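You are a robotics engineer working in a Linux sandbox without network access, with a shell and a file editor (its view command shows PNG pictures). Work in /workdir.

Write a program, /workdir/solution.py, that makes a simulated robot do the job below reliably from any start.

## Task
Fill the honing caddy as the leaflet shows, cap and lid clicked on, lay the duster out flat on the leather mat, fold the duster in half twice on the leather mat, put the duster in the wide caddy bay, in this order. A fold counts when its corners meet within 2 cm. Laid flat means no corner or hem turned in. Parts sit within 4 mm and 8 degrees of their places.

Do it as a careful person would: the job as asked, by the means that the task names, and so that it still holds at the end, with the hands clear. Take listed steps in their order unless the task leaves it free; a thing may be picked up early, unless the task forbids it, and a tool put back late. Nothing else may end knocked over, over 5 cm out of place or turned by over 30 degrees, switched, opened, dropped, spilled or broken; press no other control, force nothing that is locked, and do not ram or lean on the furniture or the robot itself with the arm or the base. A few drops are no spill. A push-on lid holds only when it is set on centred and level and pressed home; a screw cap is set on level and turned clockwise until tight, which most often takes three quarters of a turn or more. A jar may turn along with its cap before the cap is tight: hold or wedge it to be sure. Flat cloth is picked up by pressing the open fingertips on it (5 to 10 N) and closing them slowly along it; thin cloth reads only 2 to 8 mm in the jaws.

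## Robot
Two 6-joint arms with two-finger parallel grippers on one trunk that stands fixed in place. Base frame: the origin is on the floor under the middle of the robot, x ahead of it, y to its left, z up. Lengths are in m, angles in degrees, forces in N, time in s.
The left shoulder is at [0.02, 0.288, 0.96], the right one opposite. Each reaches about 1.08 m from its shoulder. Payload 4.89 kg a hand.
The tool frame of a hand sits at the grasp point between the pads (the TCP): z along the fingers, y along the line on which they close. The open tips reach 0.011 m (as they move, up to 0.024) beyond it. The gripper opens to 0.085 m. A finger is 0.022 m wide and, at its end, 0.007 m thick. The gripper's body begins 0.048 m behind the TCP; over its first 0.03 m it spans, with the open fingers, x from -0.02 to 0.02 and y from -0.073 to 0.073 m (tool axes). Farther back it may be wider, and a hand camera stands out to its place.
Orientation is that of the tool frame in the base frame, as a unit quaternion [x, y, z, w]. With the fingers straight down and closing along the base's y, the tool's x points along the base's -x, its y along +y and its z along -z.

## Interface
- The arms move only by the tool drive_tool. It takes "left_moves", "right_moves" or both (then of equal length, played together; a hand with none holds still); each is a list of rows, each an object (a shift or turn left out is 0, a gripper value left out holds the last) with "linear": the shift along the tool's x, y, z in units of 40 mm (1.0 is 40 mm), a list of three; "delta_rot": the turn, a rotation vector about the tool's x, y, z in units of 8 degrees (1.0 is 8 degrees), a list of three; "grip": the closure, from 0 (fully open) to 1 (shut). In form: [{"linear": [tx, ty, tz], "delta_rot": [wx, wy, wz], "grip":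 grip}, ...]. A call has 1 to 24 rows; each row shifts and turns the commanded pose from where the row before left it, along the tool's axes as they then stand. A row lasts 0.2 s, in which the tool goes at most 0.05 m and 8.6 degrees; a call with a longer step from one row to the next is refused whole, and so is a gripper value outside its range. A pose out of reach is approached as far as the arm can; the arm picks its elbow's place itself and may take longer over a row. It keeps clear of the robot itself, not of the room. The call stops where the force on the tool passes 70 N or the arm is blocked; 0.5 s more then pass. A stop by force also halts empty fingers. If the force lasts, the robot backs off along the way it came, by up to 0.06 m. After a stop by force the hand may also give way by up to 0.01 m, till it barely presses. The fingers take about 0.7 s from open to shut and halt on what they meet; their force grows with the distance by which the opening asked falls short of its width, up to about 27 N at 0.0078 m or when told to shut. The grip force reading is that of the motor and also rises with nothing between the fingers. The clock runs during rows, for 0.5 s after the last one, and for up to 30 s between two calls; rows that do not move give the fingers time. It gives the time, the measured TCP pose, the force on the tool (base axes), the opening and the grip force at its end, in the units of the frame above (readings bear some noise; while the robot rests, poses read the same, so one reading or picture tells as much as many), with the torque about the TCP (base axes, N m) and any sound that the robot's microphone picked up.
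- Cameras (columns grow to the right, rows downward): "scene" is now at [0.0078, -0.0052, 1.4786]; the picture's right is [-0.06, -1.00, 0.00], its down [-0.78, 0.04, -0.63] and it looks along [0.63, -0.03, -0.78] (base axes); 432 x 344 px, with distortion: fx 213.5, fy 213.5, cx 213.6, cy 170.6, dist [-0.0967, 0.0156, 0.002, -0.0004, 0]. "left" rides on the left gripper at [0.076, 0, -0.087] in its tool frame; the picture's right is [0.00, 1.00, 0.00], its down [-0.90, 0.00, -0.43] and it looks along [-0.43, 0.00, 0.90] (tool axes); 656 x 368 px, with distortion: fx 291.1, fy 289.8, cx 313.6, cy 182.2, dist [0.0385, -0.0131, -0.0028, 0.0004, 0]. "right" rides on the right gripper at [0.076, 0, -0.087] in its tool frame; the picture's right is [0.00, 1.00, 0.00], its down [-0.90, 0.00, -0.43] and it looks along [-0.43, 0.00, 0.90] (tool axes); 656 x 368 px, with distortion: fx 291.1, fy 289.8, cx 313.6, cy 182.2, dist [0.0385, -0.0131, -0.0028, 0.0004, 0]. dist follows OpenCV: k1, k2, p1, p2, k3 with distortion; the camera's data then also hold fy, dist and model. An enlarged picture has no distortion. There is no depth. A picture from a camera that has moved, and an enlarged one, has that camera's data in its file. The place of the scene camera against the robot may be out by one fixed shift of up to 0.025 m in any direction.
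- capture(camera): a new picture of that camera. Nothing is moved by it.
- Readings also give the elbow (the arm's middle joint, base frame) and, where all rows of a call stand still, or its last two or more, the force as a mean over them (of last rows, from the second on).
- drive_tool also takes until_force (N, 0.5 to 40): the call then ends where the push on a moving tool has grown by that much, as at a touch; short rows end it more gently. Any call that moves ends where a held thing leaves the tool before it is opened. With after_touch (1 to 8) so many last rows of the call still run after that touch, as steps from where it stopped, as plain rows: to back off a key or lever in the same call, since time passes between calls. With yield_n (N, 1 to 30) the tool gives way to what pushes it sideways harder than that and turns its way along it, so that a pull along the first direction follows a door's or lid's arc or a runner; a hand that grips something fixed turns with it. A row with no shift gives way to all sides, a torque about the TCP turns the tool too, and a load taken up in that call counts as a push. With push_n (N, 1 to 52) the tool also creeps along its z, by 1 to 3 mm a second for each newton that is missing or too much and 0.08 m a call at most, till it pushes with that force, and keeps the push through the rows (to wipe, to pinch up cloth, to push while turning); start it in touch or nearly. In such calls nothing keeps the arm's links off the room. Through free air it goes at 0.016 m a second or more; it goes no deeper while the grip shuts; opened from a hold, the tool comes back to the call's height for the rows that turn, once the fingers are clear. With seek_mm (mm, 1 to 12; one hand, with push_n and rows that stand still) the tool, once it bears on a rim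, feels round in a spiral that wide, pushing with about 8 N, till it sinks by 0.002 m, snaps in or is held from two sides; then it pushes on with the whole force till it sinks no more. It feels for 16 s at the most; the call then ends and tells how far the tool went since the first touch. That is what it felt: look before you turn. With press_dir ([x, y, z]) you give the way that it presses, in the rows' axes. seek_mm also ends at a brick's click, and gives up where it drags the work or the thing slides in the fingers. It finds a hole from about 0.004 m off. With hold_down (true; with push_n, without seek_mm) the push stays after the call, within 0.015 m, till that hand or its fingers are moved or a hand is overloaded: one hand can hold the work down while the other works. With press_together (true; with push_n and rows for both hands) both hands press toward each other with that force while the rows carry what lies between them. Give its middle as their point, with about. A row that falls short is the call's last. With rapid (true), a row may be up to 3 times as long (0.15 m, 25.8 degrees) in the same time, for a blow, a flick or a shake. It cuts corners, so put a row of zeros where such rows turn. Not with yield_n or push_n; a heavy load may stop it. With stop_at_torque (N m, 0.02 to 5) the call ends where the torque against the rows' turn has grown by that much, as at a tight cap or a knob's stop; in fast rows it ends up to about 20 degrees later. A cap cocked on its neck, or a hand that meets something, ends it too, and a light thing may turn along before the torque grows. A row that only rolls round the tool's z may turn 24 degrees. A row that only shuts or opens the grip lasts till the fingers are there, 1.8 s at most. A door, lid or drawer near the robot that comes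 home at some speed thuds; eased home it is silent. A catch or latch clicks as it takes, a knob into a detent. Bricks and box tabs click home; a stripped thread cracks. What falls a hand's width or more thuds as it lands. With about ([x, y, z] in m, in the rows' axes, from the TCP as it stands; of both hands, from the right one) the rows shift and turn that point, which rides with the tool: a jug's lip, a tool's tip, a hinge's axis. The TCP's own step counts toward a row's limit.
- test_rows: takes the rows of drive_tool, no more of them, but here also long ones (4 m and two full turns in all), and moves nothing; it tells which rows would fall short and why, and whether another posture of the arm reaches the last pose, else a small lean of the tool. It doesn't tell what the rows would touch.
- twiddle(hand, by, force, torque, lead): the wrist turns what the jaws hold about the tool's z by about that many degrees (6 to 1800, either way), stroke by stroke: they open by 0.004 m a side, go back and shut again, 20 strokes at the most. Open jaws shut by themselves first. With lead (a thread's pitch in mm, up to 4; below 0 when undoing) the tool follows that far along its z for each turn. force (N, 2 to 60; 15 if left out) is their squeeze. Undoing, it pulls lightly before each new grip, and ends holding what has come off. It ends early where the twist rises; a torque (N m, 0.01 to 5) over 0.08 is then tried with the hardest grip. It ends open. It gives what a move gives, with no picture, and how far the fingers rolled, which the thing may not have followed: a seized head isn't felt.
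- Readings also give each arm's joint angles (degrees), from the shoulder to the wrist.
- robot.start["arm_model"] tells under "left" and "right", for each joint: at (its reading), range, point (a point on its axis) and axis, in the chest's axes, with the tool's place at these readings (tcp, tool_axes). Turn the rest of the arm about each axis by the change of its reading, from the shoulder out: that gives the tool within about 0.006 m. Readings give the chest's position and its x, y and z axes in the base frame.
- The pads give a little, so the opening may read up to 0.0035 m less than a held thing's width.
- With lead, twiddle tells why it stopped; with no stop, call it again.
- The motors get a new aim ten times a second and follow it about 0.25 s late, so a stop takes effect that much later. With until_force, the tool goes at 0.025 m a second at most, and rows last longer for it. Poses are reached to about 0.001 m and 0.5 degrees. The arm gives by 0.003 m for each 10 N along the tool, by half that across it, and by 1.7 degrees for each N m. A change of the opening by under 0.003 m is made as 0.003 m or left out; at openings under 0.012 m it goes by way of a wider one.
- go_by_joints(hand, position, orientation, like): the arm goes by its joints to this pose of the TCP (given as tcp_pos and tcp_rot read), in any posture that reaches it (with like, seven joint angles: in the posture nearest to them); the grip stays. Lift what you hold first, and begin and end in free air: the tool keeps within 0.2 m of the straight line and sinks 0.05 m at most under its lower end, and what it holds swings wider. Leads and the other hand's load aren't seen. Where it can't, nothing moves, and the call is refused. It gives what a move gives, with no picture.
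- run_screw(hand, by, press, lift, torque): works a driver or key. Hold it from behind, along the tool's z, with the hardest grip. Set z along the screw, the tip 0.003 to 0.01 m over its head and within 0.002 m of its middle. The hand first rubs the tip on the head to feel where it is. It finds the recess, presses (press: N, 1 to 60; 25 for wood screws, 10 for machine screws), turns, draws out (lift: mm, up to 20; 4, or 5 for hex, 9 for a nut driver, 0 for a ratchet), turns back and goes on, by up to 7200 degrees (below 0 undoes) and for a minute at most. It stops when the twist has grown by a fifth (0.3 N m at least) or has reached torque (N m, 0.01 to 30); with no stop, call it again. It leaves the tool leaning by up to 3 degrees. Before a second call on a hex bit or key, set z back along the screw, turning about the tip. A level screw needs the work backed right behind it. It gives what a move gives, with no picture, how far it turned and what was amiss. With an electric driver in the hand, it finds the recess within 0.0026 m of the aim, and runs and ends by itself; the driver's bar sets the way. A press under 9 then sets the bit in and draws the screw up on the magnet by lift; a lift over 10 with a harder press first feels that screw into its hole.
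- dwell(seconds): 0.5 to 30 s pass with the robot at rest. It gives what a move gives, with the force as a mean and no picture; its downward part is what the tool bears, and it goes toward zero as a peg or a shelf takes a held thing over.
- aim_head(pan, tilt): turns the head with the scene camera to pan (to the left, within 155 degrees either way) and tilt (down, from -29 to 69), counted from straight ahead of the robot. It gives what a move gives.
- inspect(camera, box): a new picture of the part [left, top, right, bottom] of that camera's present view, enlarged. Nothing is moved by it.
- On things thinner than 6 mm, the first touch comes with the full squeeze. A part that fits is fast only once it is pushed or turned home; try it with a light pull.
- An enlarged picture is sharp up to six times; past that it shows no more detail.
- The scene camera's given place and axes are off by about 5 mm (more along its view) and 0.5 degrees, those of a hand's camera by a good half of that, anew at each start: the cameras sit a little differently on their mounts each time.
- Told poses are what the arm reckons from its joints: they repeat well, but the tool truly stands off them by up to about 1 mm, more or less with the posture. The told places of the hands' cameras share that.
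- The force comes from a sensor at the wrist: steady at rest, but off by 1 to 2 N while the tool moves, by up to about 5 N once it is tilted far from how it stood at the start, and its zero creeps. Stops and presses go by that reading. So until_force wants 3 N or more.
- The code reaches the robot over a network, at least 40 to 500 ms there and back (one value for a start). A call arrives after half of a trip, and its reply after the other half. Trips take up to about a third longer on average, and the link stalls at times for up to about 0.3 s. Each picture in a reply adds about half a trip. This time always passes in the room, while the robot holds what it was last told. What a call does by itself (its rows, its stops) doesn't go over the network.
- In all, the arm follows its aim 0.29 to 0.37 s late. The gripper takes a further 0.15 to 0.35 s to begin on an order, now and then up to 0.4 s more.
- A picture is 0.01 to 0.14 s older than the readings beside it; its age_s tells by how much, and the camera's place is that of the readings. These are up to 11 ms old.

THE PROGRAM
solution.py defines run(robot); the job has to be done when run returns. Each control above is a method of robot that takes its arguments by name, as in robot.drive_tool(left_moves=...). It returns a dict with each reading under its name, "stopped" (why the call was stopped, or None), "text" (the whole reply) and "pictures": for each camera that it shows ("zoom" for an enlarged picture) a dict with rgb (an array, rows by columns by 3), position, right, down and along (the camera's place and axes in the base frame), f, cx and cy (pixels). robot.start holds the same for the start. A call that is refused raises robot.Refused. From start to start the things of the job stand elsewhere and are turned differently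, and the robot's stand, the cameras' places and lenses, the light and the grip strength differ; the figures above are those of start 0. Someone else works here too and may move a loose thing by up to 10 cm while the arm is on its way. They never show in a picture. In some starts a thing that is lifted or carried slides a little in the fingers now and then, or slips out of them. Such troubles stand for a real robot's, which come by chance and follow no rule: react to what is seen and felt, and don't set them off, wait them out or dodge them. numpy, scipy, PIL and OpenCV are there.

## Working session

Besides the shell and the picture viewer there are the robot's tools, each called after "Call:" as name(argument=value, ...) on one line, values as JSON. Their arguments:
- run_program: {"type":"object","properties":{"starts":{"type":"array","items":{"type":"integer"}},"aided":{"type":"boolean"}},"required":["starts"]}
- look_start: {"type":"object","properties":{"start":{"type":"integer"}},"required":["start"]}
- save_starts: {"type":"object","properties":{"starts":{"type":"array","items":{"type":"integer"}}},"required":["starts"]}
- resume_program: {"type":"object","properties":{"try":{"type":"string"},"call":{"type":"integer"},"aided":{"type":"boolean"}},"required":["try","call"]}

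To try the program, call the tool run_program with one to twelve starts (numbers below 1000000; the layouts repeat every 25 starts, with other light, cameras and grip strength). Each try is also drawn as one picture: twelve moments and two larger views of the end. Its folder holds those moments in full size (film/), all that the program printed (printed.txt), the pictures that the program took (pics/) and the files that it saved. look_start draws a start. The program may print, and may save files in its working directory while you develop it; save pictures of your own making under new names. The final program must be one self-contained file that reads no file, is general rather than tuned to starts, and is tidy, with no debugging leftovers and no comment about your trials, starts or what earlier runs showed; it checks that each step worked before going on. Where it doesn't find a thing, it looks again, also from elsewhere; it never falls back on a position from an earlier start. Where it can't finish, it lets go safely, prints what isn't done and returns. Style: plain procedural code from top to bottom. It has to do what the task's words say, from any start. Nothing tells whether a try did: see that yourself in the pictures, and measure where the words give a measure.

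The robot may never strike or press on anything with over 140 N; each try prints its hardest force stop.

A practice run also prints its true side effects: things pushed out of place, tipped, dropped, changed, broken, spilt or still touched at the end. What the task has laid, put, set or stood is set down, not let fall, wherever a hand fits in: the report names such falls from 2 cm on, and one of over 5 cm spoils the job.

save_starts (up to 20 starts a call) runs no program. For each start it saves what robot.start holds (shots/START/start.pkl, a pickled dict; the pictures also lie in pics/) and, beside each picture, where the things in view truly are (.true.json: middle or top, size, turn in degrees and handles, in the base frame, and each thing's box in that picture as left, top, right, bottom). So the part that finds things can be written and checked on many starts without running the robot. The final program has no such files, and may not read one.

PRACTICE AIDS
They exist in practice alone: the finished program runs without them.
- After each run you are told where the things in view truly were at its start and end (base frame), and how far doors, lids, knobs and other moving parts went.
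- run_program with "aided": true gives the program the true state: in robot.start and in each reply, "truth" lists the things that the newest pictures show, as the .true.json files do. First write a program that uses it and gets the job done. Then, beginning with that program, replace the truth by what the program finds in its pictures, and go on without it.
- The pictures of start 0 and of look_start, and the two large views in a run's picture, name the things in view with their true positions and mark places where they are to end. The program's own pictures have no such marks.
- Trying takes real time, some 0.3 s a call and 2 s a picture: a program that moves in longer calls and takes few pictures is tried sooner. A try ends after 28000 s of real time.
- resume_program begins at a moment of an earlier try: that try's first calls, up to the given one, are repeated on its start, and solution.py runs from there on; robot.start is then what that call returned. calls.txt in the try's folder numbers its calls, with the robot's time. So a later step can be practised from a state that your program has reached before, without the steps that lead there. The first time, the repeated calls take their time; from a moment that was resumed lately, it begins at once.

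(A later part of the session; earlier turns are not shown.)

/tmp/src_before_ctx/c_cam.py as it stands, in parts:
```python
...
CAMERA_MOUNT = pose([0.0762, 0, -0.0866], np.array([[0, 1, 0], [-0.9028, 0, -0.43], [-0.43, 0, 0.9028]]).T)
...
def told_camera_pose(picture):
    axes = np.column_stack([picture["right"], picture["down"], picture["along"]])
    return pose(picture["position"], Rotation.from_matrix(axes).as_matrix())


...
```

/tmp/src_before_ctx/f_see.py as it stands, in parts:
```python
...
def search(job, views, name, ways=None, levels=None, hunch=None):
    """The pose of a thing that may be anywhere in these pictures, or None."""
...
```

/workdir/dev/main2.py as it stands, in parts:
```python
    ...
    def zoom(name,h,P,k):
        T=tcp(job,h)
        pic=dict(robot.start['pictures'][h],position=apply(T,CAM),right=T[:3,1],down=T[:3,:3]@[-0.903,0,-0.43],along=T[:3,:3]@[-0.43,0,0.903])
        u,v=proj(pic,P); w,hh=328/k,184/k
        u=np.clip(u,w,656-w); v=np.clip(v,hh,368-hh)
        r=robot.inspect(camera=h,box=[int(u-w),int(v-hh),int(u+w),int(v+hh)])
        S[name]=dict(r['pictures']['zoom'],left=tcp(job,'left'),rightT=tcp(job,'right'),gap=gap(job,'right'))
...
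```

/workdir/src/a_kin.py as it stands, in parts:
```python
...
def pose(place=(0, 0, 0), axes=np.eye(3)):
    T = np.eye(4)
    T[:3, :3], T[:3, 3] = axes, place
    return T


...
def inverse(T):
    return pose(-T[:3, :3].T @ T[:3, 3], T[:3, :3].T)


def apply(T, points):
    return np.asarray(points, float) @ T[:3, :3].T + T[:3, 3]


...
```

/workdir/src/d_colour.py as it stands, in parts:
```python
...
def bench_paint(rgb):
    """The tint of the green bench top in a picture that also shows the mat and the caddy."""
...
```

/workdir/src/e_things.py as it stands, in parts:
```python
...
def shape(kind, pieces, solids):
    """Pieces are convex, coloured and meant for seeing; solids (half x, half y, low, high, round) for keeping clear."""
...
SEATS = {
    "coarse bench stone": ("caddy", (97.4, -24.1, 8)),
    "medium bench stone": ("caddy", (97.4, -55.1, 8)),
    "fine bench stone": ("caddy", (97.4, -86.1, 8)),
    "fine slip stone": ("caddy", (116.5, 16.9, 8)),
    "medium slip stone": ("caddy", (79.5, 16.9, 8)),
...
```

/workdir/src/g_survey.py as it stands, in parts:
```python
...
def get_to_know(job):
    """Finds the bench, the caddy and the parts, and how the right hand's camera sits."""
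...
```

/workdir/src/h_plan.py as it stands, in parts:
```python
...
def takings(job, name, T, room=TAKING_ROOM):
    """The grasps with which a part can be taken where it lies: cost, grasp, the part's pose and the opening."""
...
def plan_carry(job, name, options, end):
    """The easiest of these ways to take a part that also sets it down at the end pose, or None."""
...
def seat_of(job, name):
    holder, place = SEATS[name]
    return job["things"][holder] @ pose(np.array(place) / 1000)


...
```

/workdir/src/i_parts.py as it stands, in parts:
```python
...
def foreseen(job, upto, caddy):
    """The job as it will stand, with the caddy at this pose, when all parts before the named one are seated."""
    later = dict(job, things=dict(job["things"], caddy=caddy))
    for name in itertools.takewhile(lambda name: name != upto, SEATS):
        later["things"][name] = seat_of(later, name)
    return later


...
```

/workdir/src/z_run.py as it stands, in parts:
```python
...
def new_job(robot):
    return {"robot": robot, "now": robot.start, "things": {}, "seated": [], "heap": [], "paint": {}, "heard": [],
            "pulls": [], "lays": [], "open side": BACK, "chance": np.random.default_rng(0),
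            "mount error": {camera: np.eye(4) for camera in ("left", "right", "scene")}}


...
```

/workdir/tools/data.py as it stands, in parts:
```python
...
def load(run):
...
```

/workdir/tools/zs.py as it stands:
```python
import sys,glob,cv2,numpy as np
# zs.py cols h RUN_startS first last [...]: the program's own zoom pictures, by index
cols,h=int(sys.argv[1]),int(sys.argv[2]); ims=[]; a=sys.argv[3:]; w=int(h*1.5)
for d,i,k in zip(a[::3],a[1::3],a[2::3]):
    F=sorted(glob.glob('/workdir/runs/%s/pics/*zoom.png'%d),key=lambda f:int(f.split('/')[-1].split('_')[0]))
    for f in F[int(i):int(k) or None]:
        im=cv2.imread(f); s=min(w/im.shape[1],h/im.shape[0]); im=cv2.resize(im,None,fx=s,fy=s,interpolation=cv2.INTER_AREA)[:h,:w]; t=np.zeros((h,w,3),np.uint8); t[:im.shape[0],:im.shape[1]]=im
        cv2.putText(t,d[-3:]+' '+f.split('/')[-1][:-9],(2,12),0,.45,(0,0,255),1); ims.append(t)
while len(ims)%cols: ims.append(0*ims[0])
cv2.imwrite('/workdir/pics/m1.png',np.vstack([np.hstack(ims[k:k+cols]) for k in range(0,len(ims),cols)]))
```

View /workdir/pics/m1.png

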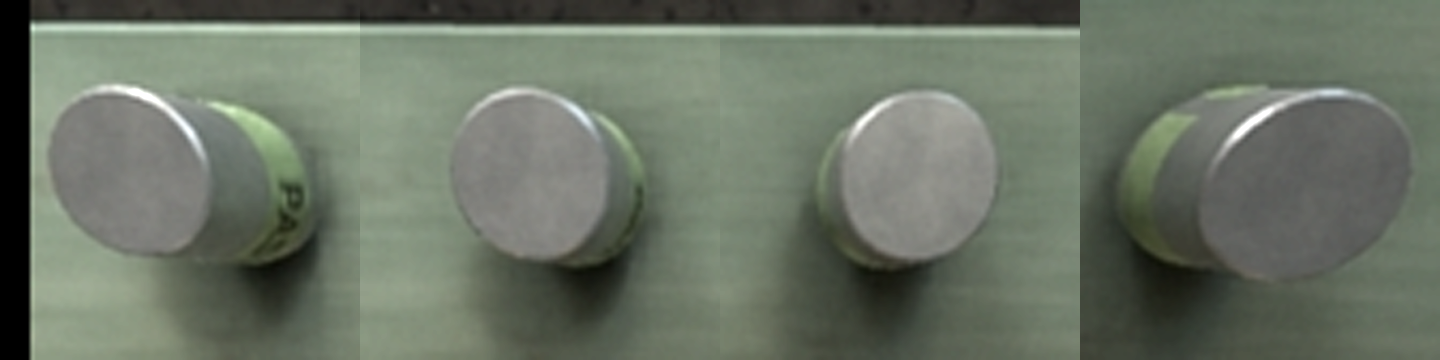

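```bash
cd /workdir; ls runs/065_start304/film; ls runs/065_start304/pics | sed -n 60,90p | tr '\n' ' '; python - <<'E'
import cv2,numpy as np
d='runs/065_start304/pics/'
ims=[]
for n,(x,y) in (('213',(27,70)),('215',(162,70)),('217',(305,70)),('219',(455,76))):
    im=cv2.imread(d+n+'_zoom.png'); s=im.shape[1]/495
    x,y=int(x*s),int(y*s); r=int(32*s)
    im=cv2.copyMakeBorder(im,r,r,r,r,0)
    ims.append(cv2.resize(im[y:y+2*r,x:x+2*r],(360,360),interpolation=cv2.INTER_CUBIC))
cv2.imwrite('pics/m1.png',np.clip(np.hstack(ims)*1.5,0,255).astype(np.uint8))
E
```

```text
00_0s.png
01_32s.png
02_50s.png
03_73s.png
04_91s.png
05_121s.png
06_144s.png
07_182s.png
08_217s.png
09_273s.png
10_322s.png
11_399s.png
149_zoom.png 167_zoom.json 167_zoom.png 169_zoom.json 169_zoom.png 181_zoom.json 181_zoom.png 183_zoom.json 183_zoom.png 190_zoom.json 190_zoom.png 198_zoom.json 198_zoom.png 201_zoom.json 201_zoom.png 213_zoom.json 213_zoom.png 215_zoom.json 215_zoom.png 217_zoom.json 217_zoom.png 219_zoom.json 219_zoom.png 223_zoom.json 223_zoom.png 225_zoom.json 225_zoom.png 227_zoom.json 227_zoom.png 229_zoom.json 229_zoom.png 
```

View /workdir/pics/m1.png

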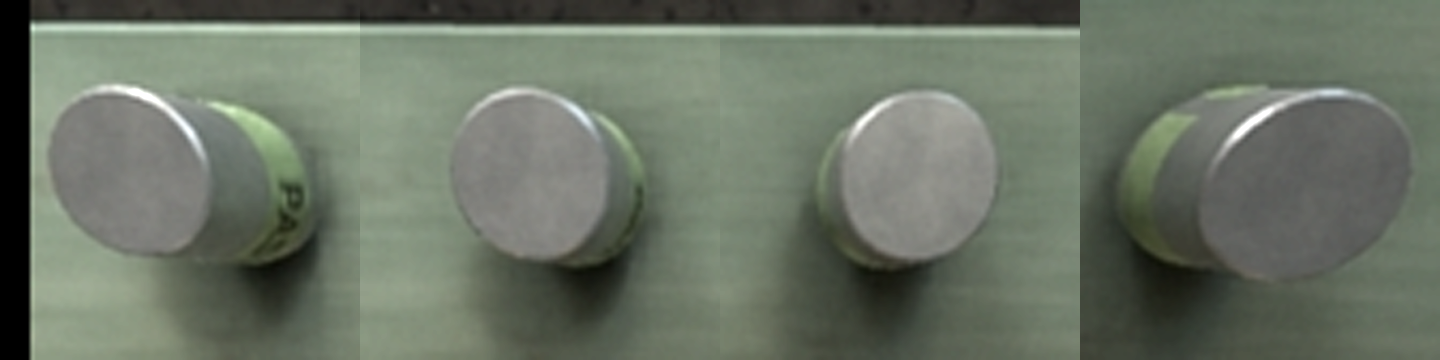

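```bash
cd /workdir; python - <<'E'
import glob,re,collections
n=0;C=collections.Counter()
for f in sorted(glob.glob('runs/*/log.txt')):
    L=open(f).read().split('\n')
    if not any('seat_part' in l for l in L): continue
    n+=1;cur=None;ev=[]
    for i,l in enumerate(L):
        m=re.search(r'> (take) (.*)',l)
        if m: cur=m.group(2)
        if '< seat_part' in l and cur=='cap': cur='cloth'
        if 'left the tool' in l:
            z=re.search(r'\[\s*([-\d.]+)\s+([-\d.]+)\s+([-\d.]+)\s*\]',l)
            ev.append('%s z%s'%(cur,z and z.group(3))); C[cur]+=1
    if ev: print(f.split('/')[1],ev)
print(n,C)
E
```

```text
016_start43 ['lid z862.']
016_start44 ['bottle z850.7']
023_start26 ['pot z762.9']
050_start62 ['brush z768.1', 'brush z765.2']
050_start63 ['brush z769.1', 'brush z765.2', 'brush z766.9', 'brush z766.7']
050_start64 ['pot z838.7', 'cloth z770.8', 'cloth z770.8']
050_start65 ['bottle z816.3', 'bottle z762.4', 'bottle z768.1']
050_start66 ['brush z795.', 'brush z770.7', 'brush z766.3']
050_start67 ['cloth z767.5', 'cloth z768.3']
050_start68 ['cloth z761.8']
050_start69 ['cloth z770.']
050_start71 ['cloth z765.9', 'cloth z767.7']
050_start72 ['lid z803.2', 'cap z833.5', 'cloth z764.5', 'cloth z767.5', 'cloth z764.9', 'cloth z766.', 'cloth z764.9']
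050_start77 ['cloth z765.8', 'cloth z778.6', 'cloth z766.2']
051_start74 ['bottle z850.2', 'pot z764.7', 'pot z770.2']
051_start75 ['cloth z769.2', 'cloth z770.9']
051_start76 ['cloth z769.4', 'cloth z785.6']
051_start78 ['cloth z766.2']
051_start79 ['cloth z762.3', 'cloth z765.', 'cloth z760.8']
051_start80 ['pot z838.2', 'cloth z763.6', 'cloth z765.9', 'cloth z767.8', 'cloth z768.7', 'cloth z767.6', 'cloth z764.3']
051_start82 ['cloth z764.5']
051_start83 ['cloth z761.2', 'cloth z764.6', 'cloth z765.8', 'cloth z768.5', 'cloth z768.7', 'cloth z764.4', 'cloth z767.2', 'cloth z767.4', 'cloth z764.8', 'cloth z768.9']
051_start84 ['cloth z762.9', 'cloth z770.9']
051_start85 ['cloth z757.5', 'cloth z759.8', 'cloth z765.3', 'cloth z764.3']
059_start151 ['pot z838.5', 'lid z818.7']
059_start152 ['cloth z763.4', 'cloth z770.2']
059_start163 ['pot z825.7']
059_start164 ['cloth z771.5']
059_start165 ['cloth z762.8']
059_start166 ['cloth z763.5']
059_start168 ['cloth z765.6']
059_start169 ['cloth z765.2']
059_start170 ['cloth z762.5']
059_start171 ['cloth z767.2']
059_start174 ['cloth z770.4']
063_start175 ['cloth z763.7', 'cloth z770.9', 'cloth z772.1']
063_start177 ['cloth z761.', 'cloth z768.']
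063_start179 ['cloth z764.2', 'cloth z771.1', 'cloth z770.7']
063_start180 ['cloth z759.6', 'cloth z770.1']
063_start181 ['cloth z769.3']
063_start182 ['bottle z936.9', 'cloth z771.9']
063_start185 ['cloth z767.5', 'cloth z770.4']
063_start187 ['cloth z771.4']
064_start202 ['cloth z758.', 'cloth z762.']
064_start205 ['cloth z764.9', 'cloth z770.9']
064_start209 ['cloth z771.2']
064_start210 ['cloth z771.2']
064_start212 ['cloth z760.5', 'cloth z771.1']
064_start213 ['cloth z765.5']
064_start215 ['cloth z771.']
064_start223 ['cloth z770.3']
064_start227 ['cloth z771.8']
73 Counter({'cloth': 84, 'brush': 9, 'pot': 7, 'bottle': 6, 'lid': 3, 'cap': 1})
```

```bash
cd /workdir; python tools/zs.py 4 250 065_start306 -12 0; tail -60 runs/065_start306/calls.txt | tr '\n' ';' | sed 's/ s drive_tool//g'
```

```text
424 828.5;425 830.5;426 832.6;427 834.7;428 836.5;429 838.3;430 840.0;431 848.6;432 851.0;433 856.8;434 859.9;435 861.9;436 864.5;437 867.7;438 870.1;439 870.5 s inspect;440 872.5;441 872.8 s inspect;442 876.0;443 879.2;444 881.2;445 883.4;446 885.6;447 887.8;448 888.9;449 890.9;450 893.9;451 897.0;452 899.8;453 902.0;454 907.8;455 909.7;456 911.7;457 914.6;458 916.6;459 919.0;460 921.6;461 924.4;462 924.8 s inspect;463 926.8;464 927.1 s inspect;465 928.7;466 931.3;467 931.7 s inspect;468 934.8;469 936.8;470 938.9;471 941.0;472 943.2;473 944.4;474 950.6;475 956.3;476 959.7;477 961.5;478 963.9;479 965.9;480 966.2 s inspect;481 968.2;482 968.6 s inspect;483 971.8;
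```

View /workdir/pics/m1.png

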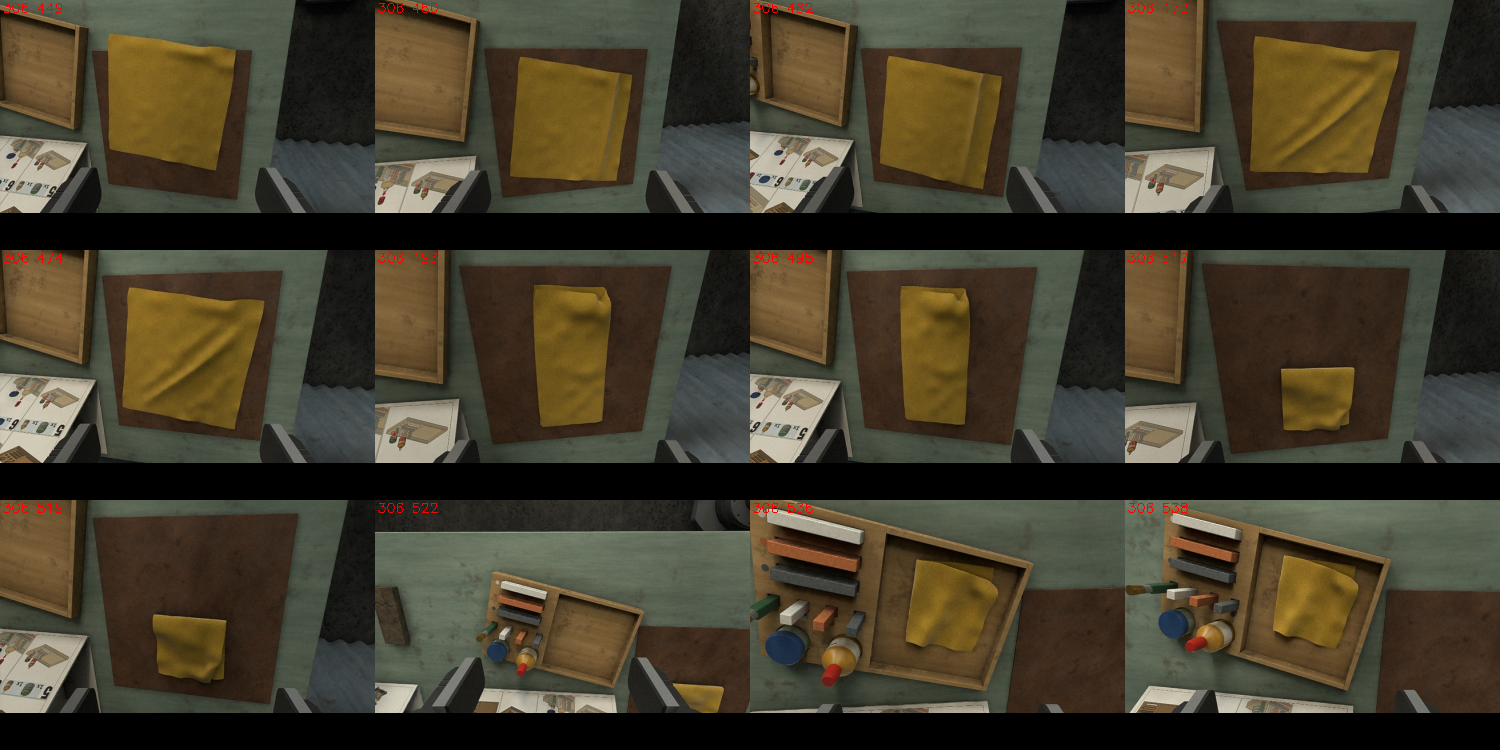

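```bash
cd /workdir; python - <<'E'
import cv2,numpy as np
d='runs/065_start306/pics/'
ims=[]
for n,(x,y) in (('449',(215,65)),('462',(235,90)),('472',(255,65)),('474',(245,65)),('493',(210,55)),('495',(195,55)),('517',(205,155)),('519',(200,160)),('536',(205,105)),('538',(190,105))):
    im=cv2.imread(d+n+'_zoom.png'); s=im.shape[1]/375
    x,y=int(x*s),int(y*s); r=int((55 if n>'52' else 40)*s)
    im=cv2.copyMakeBorder(im,r,r,r,r,0)
    ims.append(cv2.resize(im[y:y+2*r,x:x+2*r],(320,320),interpolation=cv2.INTER_CUBIC))
cv2.imwrite('pics/m1.png',np.clip(np.vstack([np.hstack(ims[:5]),np.hstack(ims[5:])])*1.6,0,255).astype(np.uint8))
E
cat runs/065_start306/printed.txt; ls runs/065_start306
```

```text
Done.
calls.txt
film
film.png
pics
printed.txt
solution.py
```

View /workdir/pics/m1.png

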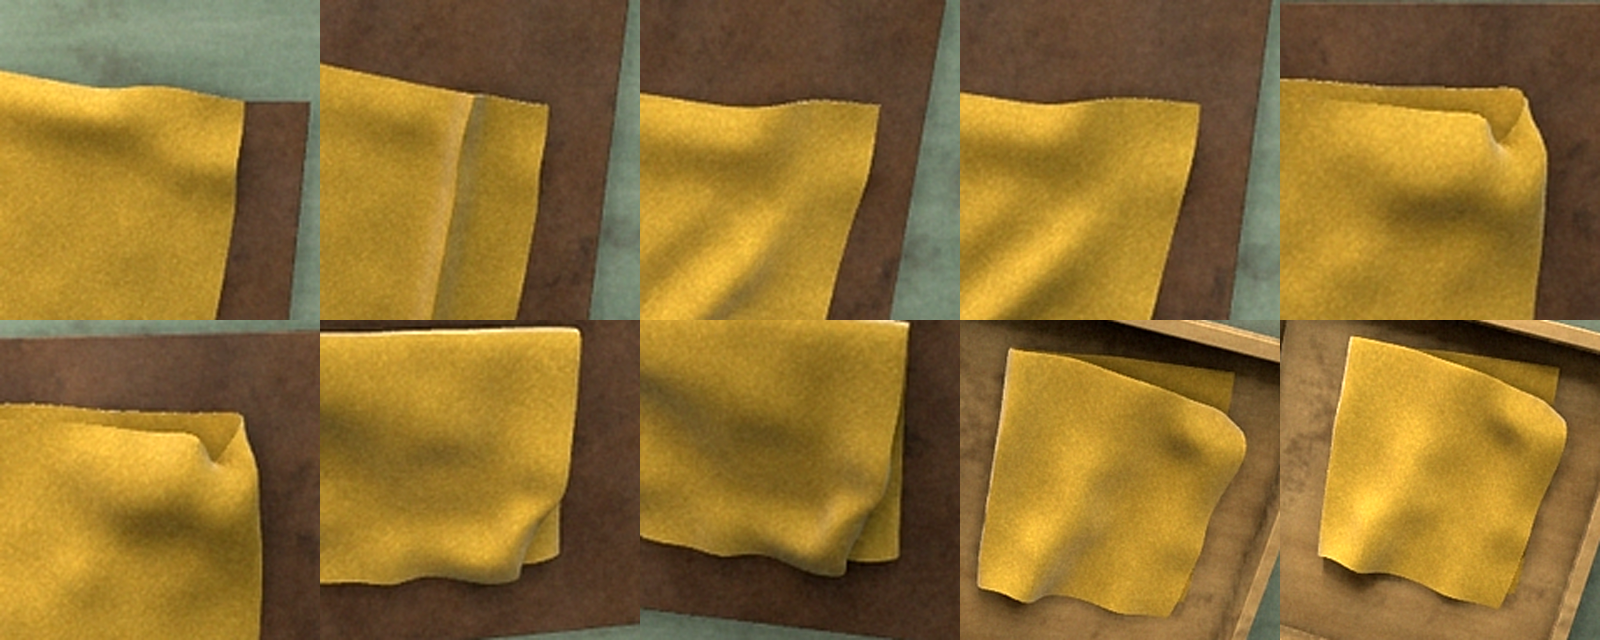

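```bash
cd /workdir; python - <<'E'
import cv2,numpy as np
d='runs/065_start306/pics/'
ims=[]
for n,(x,y) in (('493',(195,75)),('517',(192,150)),('536',(200,105)),('495',(185,75)),('519',(190,148)),('538',(190,103))):
    im=cv2.imread(d+n+'_zoom.png'); s=im.shape[1]/375
    x,y=int(x*s),int(y*s); r=int((58 if n>'52' else 48)*s)
    im=cv2.copyMakeBorder(im,r,r,r,r,0)
    ims.append(cv2.resize(im[y:y+2*r,x:x+2*r],(480,480),interpolation=cv2.INTER_CUBIC))
cv2.imwrite('pics/m1.png',np.clip((np.vstack([np.hstack(ims[:3]),np.hstack(ims[3:])]).astype(float)-30)*2.0,0,255).astype(np.uint8))
E
cat tools/f2.py | head -40; grep -h -A22 '> fold_again' runs/064_start205/log.txt | cut -c1-170 | head -60
```

```text
import sys,re,glob,numpy as np
# corners (bottom .. top ply) after each fold/stow, relative to the bottom one
for run in sys.argv[1:]:
  for f in sorted(glob.glob('/workdir/runs/%s*/log.txt'%run)):
    c=None; act=None; order=None
    for l in open(f):
        m=re.search(r'> (fold_once|fold_again|stow|lay|shake_out)',l)
        if m or 'DRAW' in l:
            act=m and m.group(1)
            if act=='fold_once':
                order=[np.argmax(c[:,:2]@w) for w in ((1,1),(-1,1),(-1,-1),(1,-1))]; print(f.split('/')[-2],l.split()[0])
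        m=re.search(r'CLOTH (\w+) (\[\[\S+\]\])',l)
        if m:
            c=np.array(eval(m.group(2)))
            if order is not None and act in('fold_once','fold_again','stow'):
                d=c[order]
                if act=='fold_once':
                    if m.group(1)=='seen': print('   F1',*[str(x).replace(' ','').ljust(14) for x in ((d[1]-d[0]).tolist(),(d[2]-d[3]).tolist())])
                elif m.group(1)!='down' or act=='stow': print('   '+act[:6].ljust(6),m.group(1).ljust(6),str(d[0].tolist()).replace(' ','').ljust(16),*[str(x).replace(' ','').ljust(14) for x in (d[1:]-d[0]).tolist()],'max',int(max(np.linalg.norm(a-b) for a in d for b in d)))
#427 > fold_again
#428  . 845.0 {'rapid': True} r8 [566.2  19.2 811.9] F[ 0.3  1.2 -1.6] g40.0/0.0 
#428  > roll_up left
#429   . 848.1 {'rapid': True} l11 [594.9 139.3 832.7] F[-0.1  1.4  0.3] g45.9/0.0 
#430   . 850.0 {} l5 [596.7 138.4 780. ] F[0.2 0.3 1.3] g45.9/0.2 
#431   . 852.0 {'until_force': 5} l5 [596.8 139.1 766.3] F[-0.1  0.7  1.2] g45.9/0.1 !! stopped in row 5 (left hand): touch
#432   . 854.1 {} l6 [612.6 121.6 766.4] F[-1.1  1.9  1.4] g45.9/0.1 
#433   CLOTH roll [[54,-123,5],[53,-126,4],[58,118,4],[56,120,9]] sides [  4 245   6 243] 0.49 top 26.0 real 1910
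#434   . 856.8 {'push_n': 6} l6 [623.7 111.5 768.9] F[-3.7  4.6  7.9] g15.2/4.8 
#435   CLOTH roll [[54,-123,5],[53,-126,4],[58,118,4],[56,120,9]] sides [  4 245   6 243] 0.48 top 25.0 real 1922
#436   . 858.5 {} l1 [624.6 110.8 770.9] F[-0.3  1.   0.2] g13.6/0.1 !! stopped in row 1 (left hand): the held thing left the tool
#437   . 864.6 {} l2 [624.6 110.8 771. ] F[-0.2  0.9  0.4] g1.9/5.6 
#437   PINCH ok l1.9/6N
#437  < roll_up True 
#438  . 867.5 {} l10 [608.3 134.1 803.5] F[-0.8  0.6 -0.3] g1.9/5.9 
#439  . 870.6 {} r11 [630.1  96.8 782.3] F[-0.2  0.4 -1.7] g40.0/0.0 
#440  . 873.3 {} l9 [598.3 136.4 769.7] F[-0.9  0.6  0.8] g1.9/5.1 r9 [670.8  61.9 780.6] F[ 0.3  0.9 -1.9] g40.0/0.0 
#441  . 875.6 {} r7 [661.8  52.7 768.1] F[ 0.1  1.3 -1.5] g1.9/29.1 
#441  PINCH ok r1.9/29N l1.9/6N
#442  . 881.3 {} l24 [730.4 265.5 804.9] F[-0.2 -1.5  1.2] g2.8/7.4 r24 [787.4 172.3 815.3] F[-0.4  2.2 -1.3] g1.9/28.5 
#443  . 883.2 {} l5 [746.7 275.8 771.6] F[ 0.5 -5.3  2.8] g2.5/6.4 r5 [797.5 183.5 783.8] F[-1.4  6.4 -1.3] g1.9/28.6 
#444  . 885.1 {} r5 [814.2 196.7 786.4] F[-0.2  0.8 -0.6] g45.0/0.0 
#445  . 886.8 {} r10 [826.8 211.7 787.1] F[ 0.1  0.4 -0.9] g45.0/0.2 !! right hand out of reach, approached as far as the arm can: row 4 (row 4: joint 3 at its end (1 is 
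```

View /workdir/pics/m1.png

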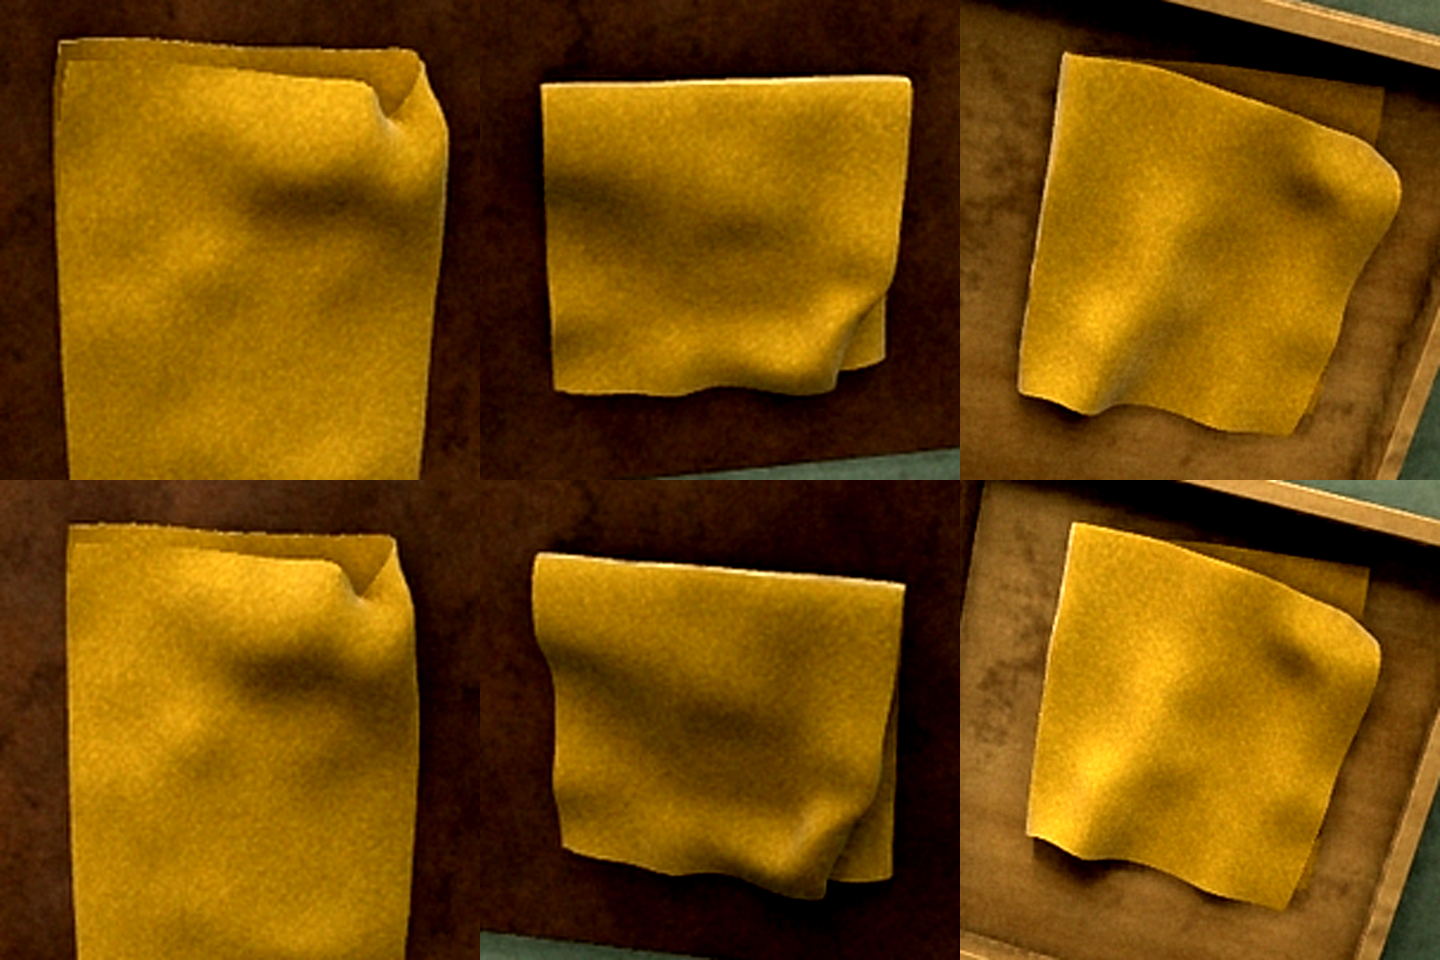

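```bash
cd /workdir
cat > tools/clean.py <<'E'
# views of a clean run, rebuilt from its pictures
import glob,json,cv2
exec(''.join(open(f).read() for f in sorted(glob.glob('/workdir/src/*.py'))))
np.set_printoptions(suppress=True,precision=3,linewidth=200)
def load_views(run):
    F=sorted(glob.glob('/workdir/runs/%s/pics/*zoom.png'%run),key=lambda f:int(f.split('/')[-1].split('_')[0])); V=[]; paint={}
    for f in F:
        p=json.load(open(f[:-3]+'json')); rgb=cv2.imread(f)[...,::-1].copy(); told=told_camera_pose(p)
        cam='scene' if told[2,3]>1.4 and told[0,3]<0.15 else 'right'
        paint.setdefault(cam,None)
        if paint[cam] is None: paint[cam]=bench_paint(rgb)
        V.append(dict(n=int(f.split('/')[-1].split('_')[0]),camera=cam,rgb=rgb.astype(np.float32),paint=paint[cam],f=p['f'],centre=np.array([p['cx'],p['cy']]),told=told,pose=told,hands={'right':(told@inverse(CAMERA_MOUNT),0.085)}))
    return V
def know(run):
    global look,drive,survey,go_and_look
    V=load_views(run); it=iter(V)
    class R: start={'head pan, tilt':(0,50)}
    job=new_job(R)
    def nxt(*a,**k):
        v=next(it); return dict(v,pose=v['told']@job['mount error'][v['camera']])
    look=go_and_look=nxt; drive=lambda *a,**k:None; survey=lambda *a,**k:[nxt() for _ in range(4)]
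    ok=get_to_know(job)
    print('known',ok,'next picture',next(it)['n'],'missing',[n for n in SEATS if n not in job['things']])
    return job,[dict(v,pose=v['told']@job['mount error'][v['camera']]) for v in V]
E
cat > dev/t_313.py <<'E'
exec(open('/workdir/tools/clean.py').read())
job,V=know('065_start313')
print([v['n'] for v in V])
for n,T in job['things'].items(): print(n,T[:3,3],apply(inverse(job['bench']),T[:3,3]))
for name in ('bottle','pot'):
    later=foreseen(job,'pot',job['things']['caddy'])
    plan=plan_carry(later,name,takings(later,name,job['things'][name]),seat_of(later,name))
    print(name,'later',plan and plan['cost'],[round(o[0],1) for o in takings(job,name,job['things'][name])])
import pickle; pickle.dump({k:v for k,v in job.items() if k!='robot'},open('/tmp/j313.pkl','wb'))
E
OMP_NUM_THREADS=1 python dev/t_313.py; python tools/zs.py 6 165 065_start313 0 42
```

```text
known True next picture 23 missing []
[2, 6, 8, 10, 13, 15, 18, 20, 23, 30, 40, 43, 50, 60, 63, 70, 89, 91, 103, 106, 108, 110, 113, 120, 128, 130, 137, 149, 151, 159, 170, 173, 179, 186, 190, 192, 194, 196, 200, 202, 204, 206, 210, 212, 214, 216, 220, 222, 224, 226, 229, 232, 234, 236, 239, 241, 243, 246]
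mat [0.65 0.02 0.74] [ 0. -0.  0.]
caddy [ 0.832 -0.304  0.74 ] [ 0.358 -0.1    0.   ]
coarse bench stone [ 0.728 -0.406  0.74 ] [ 0.357 -0.245  0.   ]
medium bench stone [ 0.619 -0.314  0.74 ] [ 0.215 -0.258  0.   ]
fine bench stone [ 0.928 -0.658  0.74 ] [ 0.676 -0.281  0.   ]
fine slip stone [ 0.575 -0.336  0.747] [ 0.199 -0.304  0.006]
medium slip stone [ 0.677 -0.455  0.747] [ 0.355 -0.316  0.006]
coarse slip stone [ 0.746 -0.536  0.747] [ 0.462 -0.324  0.006]
brush [ 0.809 -0.622  0.747] [ 0.567 -0.341  0.006]
pot [ 1.113 -0.439  0.74 ] [0.652 0.004 0.   ]
bottle [ 1.01  -0.445  0.74 ] [ 0.583 -0.074  0.   ]
lid [ 0.472 -0.233  0.74 ] [ 0.054 -0.305  0.   ]
cap [ 0.544 -0.188  0.74 ] [ 0.072 -0.222 -0.   ]
bottle later 2.8149461457489107 [np.float64(1.4), np.float64(1.8), np.float64(2.2), np.float64(2.2), np.float64(2.2), np.float64(2.4), np.float64(2.8), np.float64(2.8), np.float64(3.1), np.float64(3.2), np.float64(3.3), np.float64(3.5), np.float64(4.0), np.float64(4.0), np.float64(4.6)]
pot later 10.011206712120543 [np.float64(6.7), np.float64(6.9), np.float64(7.2)]
```

View /workdir/pics/m1.png

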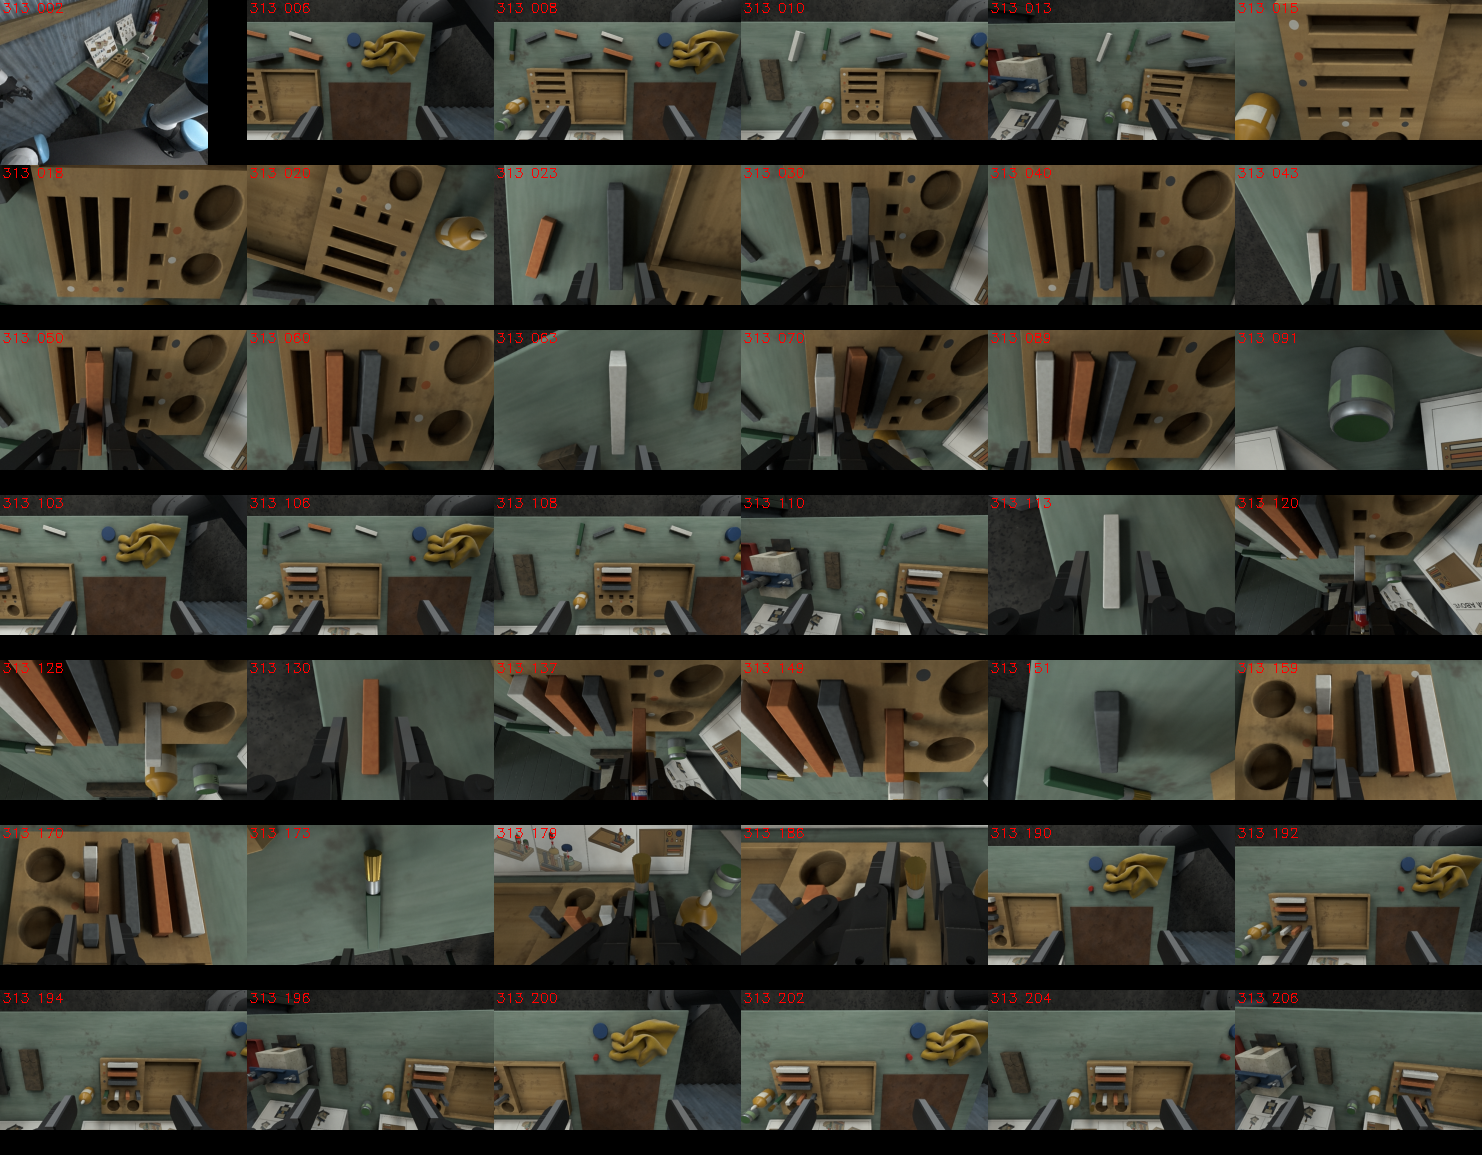

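```bash
cd /workdir; sed -n 60,182p src/a_kin.py; cat > dev/t_313.py <<'E'
exec(open('/workdir/tools/clean.py').read())
import pickle,time; job=pickle.load(open('/tmp/j313.pkl','rb'))
def show(tag,job,name='pot'):
    t=time.time(); o=takings(job,name,job['things'][name]); print(tag,[(round(float(x[0]),1),int(np.degrees(np.arccos(-(x[2]@x[1][0])[2,2]))+.5)) for x in o],'%.1fs'%(time.time()-t))
for upto in ('fine slip stone','pot'):
  for p in ((1.113,-.439),(1.132,-.447),(1.15,-.45),(1.17,-.46),(1.19,-.46)):
    j=foreseen(job,upto,job['things']['caddy']); j['things']['pot']=pose((*p,.74))
    show('%s %s'%(upto,p),j); del j['things']['bottle']; show('     no bottle',j)
E
OMP_NUM_THREADS=1 python dev/t_313.py
```

```text
    """The rotation vector, in degrees and in A's axes, that takes pose A to pose B."""
    return np.degrees(Rotation.from_matrix(A[:3, :3].T @ B[:3, :3]).as_rotvec())


def blend(A, B, share):
    spin = Rotation.from_rotvec(np.radians(turn_between(A, B)) * share).as_matrix()
    return pose(A[:3, 3] + share * (B[:3, 3] - A[:3, 3]), A[:3, :3] @ spin)


def tool_axes(z, x):
    """Tool axes with the fingers along z and the camera on the side nearest to x."""
    z = unit(z)
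    y = unit(np.cross(z, x))
    return np.column_stack([np.cross(y, z), y, z])


# ---------------------------------------------------------------- the arms

ARM_BASE = np.array([0.06, -0.42, 0.96])
UPPER_ARM, FOREARM, WRIST_SIDE, WRIST_LINK, HAND_LENGTH = 0.425, 0.392, 0.134, 0.1, 0.242
JOINT_LOW = np.array([-170, -95, 5, -66, 15, -172])
JOINT_HIGH = np.array([170, 112, 160, 270, 165, 172])


def solve_arm(hand, T, spare=3.0):
    """The six joint angles for a tool pose, or None where it is out of reach."""
    if hand == "left":
        T = MIRROR @ T @ MIRROR
    z = T[:3, 2]
    wrist = T[:3, 3] - HAND_LENGTH * z - ARM_BASE
    span = np.hypot(wrist[0], wrist[1])
    if span < WRIST_SIDE + 0.05:
        return None
    pan = np.arctan2(wrist[1], wrist[0]) - np.arcsin(WRIST_SIDE / span)
    out, side = np.array([np.cos(pan), np.sin(pan), 0]), np.array([-np.sin(pan), np.cos(pan), 0])
    pitch = np.arctan2(-z @ out, -z[2])
    link = np.cos(pitch) * out - np.sin(pitch) * UP
    knuckle = wrist - WRIST_LINK * link
    a, b = knuckle @ out, knuckle[2]
    cosine = (a * a + b * b - UPPER_ARM ** 2 - FOREARM ** 2) / (2 * UPPER_ARM * FOREARM)
    if abs(cosine) > 1:
        return None
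    bend = np.arccos(cosine)
    lift = np.arctan2(a, b) - np.arctan2(FOREARM * np.sin(bend), UPPER_ARM + FOREARM * cosine)
    roll = np.arctan2(link @ T[:3, 1], -link @ T[:3, 0])
    joints = np.degrees([pan, lift, bend, lift + bend - pitch, np.arccos(np.clip(z @ side, -1, 1)), roll])
    if np.any(joints < JOINT_LOW + spare) or np.any(joints > JOINT_HIGH - spare):
        return None
    return joints


def place_arm(hand, joints):
    """The tool pose for six joint angles, and balls (x, y, z, radius) that fill the arm's links."""
    pan, lift, bend, nod, swing, roll = np.radians(joints)
    out, side = np.array([np.cos(pan), np.sin(pan), 0]), np.array([-np.sin(pan), np.cos(pan), 0])
    pitch = lift + bend - nod
    link, below = np.cos(pitch) * out - np.sin(pitch) * UP, -np.sin(pitch) * out - np.cos(pitch) * UP
    elbow = UPPER_ARM * (np.sin(lift) * out + np.cos(lift) * UP)
    cuff = elbow + FOREARM * (np.sin(lift + bend) * out + np.cos(lift + bend) * UP)
    knuckle = cuff + WRIST_SIDE * side
    wrist = knuckle + WRIST_LINK * link
    z = np.cos(swing) * side + np.sin(swing) * below
    across = np.sin(swing) * side - np.cos(swing) * below
    x, y = np.sin(roll) * across - np.cos(roll) * link, np.cos(roll) * across + np.sin(roll) * link
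    T = pose(ARM_BASE + wrist + HAND_LENGTH * z, np.column_stack([x, y, z]))
    links = [(elbow + 0.16 * side, elbow, 0.07, 3), (elbow, cuff, 0.05, 8), (cuff - 0.025 * side, knuckle, 0.05, 6),
             (knuckle - 0.025 * link, wrist, 0.05, 5), (wrist - 0.025 * z, wrist + 0.07 * z, 0.048, 4)]
    balls = np.vstack([np.column_stack([ARM_BASE + a + np.arange(n)[:, None] / (n - 1) * (b - a), np.full(n, radius)])
                       for a, b, radius, n in links])
    if hand == "left":
        return MIRROR @ T @ MIRROR, balls * [1, -1, 1, 1]
    return T, balls


def tip_reach(opening):
    """How far the fingertips stand beyond the TCP at this opening."""
    return np.sqrt(0.0571 ** 2 - (opening / 2 - 0.0054) ** 2) - 0.0327


@functools.lru_cache(maxsize=None)
def gripper_balls(opening):
    """Balls (x, y, z, radius) that outline the gripper and its camera, in the tool frame."""
    half, tip = 500 * opening, 1000 * tip_reach(opening)
    finger = [(x, half + y, tip - z, 0) for x in (-11, -4, 4, 11) for y in (0.5, 7) for z in (0.5, 9, 18, 27, 36)]
    finger += [(x, half + 12.5, tip - z, 0) for x in (-7, 0, 7) for z in (8, 17, 26, 35)]
    joint, heel, crank = (half + 7, tip - 43), (half + 25, tip - 50), (55 + half / 5, -64 - half / 2)
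    for a, b, width, n in ((joint, heel, 9, 3), (joint, (13, -77), 13, 6), (heel, crank, 8, 6)):
        finger += [(x, y, z, 6.5) for y, z in np.linspace(a, b, n) for x in (-width, 0, width)]
    body = [(0, y, z, 16) for y, z in ((-12, -63), (12, -63), (-26, -80), (0, -80), (26, -80), (-44, -78), (44, -78))]
    body += [(0, 0, -122, 40), (0, 0, -148, 40), (81, 0, -99, 21), (54, 0, -113, 9)]
    return np.vstack([finger, np.array(finger) * [1, -1, 1, 1], body]) / 1000


def moved_balls(T, balls):
    return np.column_stack([apply(T, balls[:, :3]), balls[:, 3]])


def block(T, low, high, is_round=False):
    """A solid: the box between two corners in frame T, or the upright cylinder that fits into it."""
    low, high = np.array(low, float), np.array(high, float)
    return inverse(T @ pose((low + high) / 2)), (high - low) / 2, is_round


def stack_solids(solids):
    return tuple(np.array(column) for column in zip(*solids))


def distances(solids, points):
    """How far each point is from the nearest solid; below zero inside."""
    frames, halves, is_round = solids
    q = np.abs(points @ frames[:, :3, :3].transpose(0, 2, 1) + frames[:, None, :3, 3])
    q[is_round, :, 0] = np.hypot(q[is_round, :, 0], q[is_round, :, 1])
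    q[is_round, :, 1] = 0
    q -= halves[:, None]
    return (norm(np.maximum(q, 0)) + np.minimum(q.max(-1), 0)).min(0)


def distance_to(solids, balls):
    return float((distances(solids, balls[:, :3]) - balls[:, 3]).min())


def distance_between(balls, others):
    return float((spatial.distance.cdist(balls[:, :3], others[:, :3]) - balls[:, 3:] - others[:, 3]).min())
fine slip stone (1.113, -0.439) [(6.8, 45), (6.9, 37), (7.3, 45)] 0.1s
     no bottle [(4.6, 45), (5.3, 45), (5.5, 37), (5.5, 52), (6.1, 52), (6.2, 37), (9.3, 60), (9.7, 60)] 0.1s
fine slip stone (1.132, -0.447) [] 0.1s
     no bottle [] 0.1s
fine slip stone (1.15, -0.45) [] 0.0s
     no bottle [] 0.0s
fine slip stone (1.17, -0.46) [] 0.0s
     no bottle [] 0.0s
fine slip stone (1.19, -0.46) [] 0.0s
     no bottle [] 0.0s
pot (1.113, -0.439) [(6.8, 45), (6.9, 37), (7.3, 45)] 0.1s
     no bottle [(4.6, 45), (5.3, 45), (5.5, 37), (5.5, 52), (6.1, 52), (6.2, 37), (9.3, 60), (9.7, 60)] 0.1s
pot (1.132, -0.447) [] 0.1s
     no bottle [] 0.1s
pot (1.15, -0.45) [] 0.0s
     no bottle [] 0.0s
pot (1.17, -0.46) [] 0.0s
     no bottle [] 0.0s
pot (1.19, -0.46) [] 0.0s
     no bottle [] 0.0s
```

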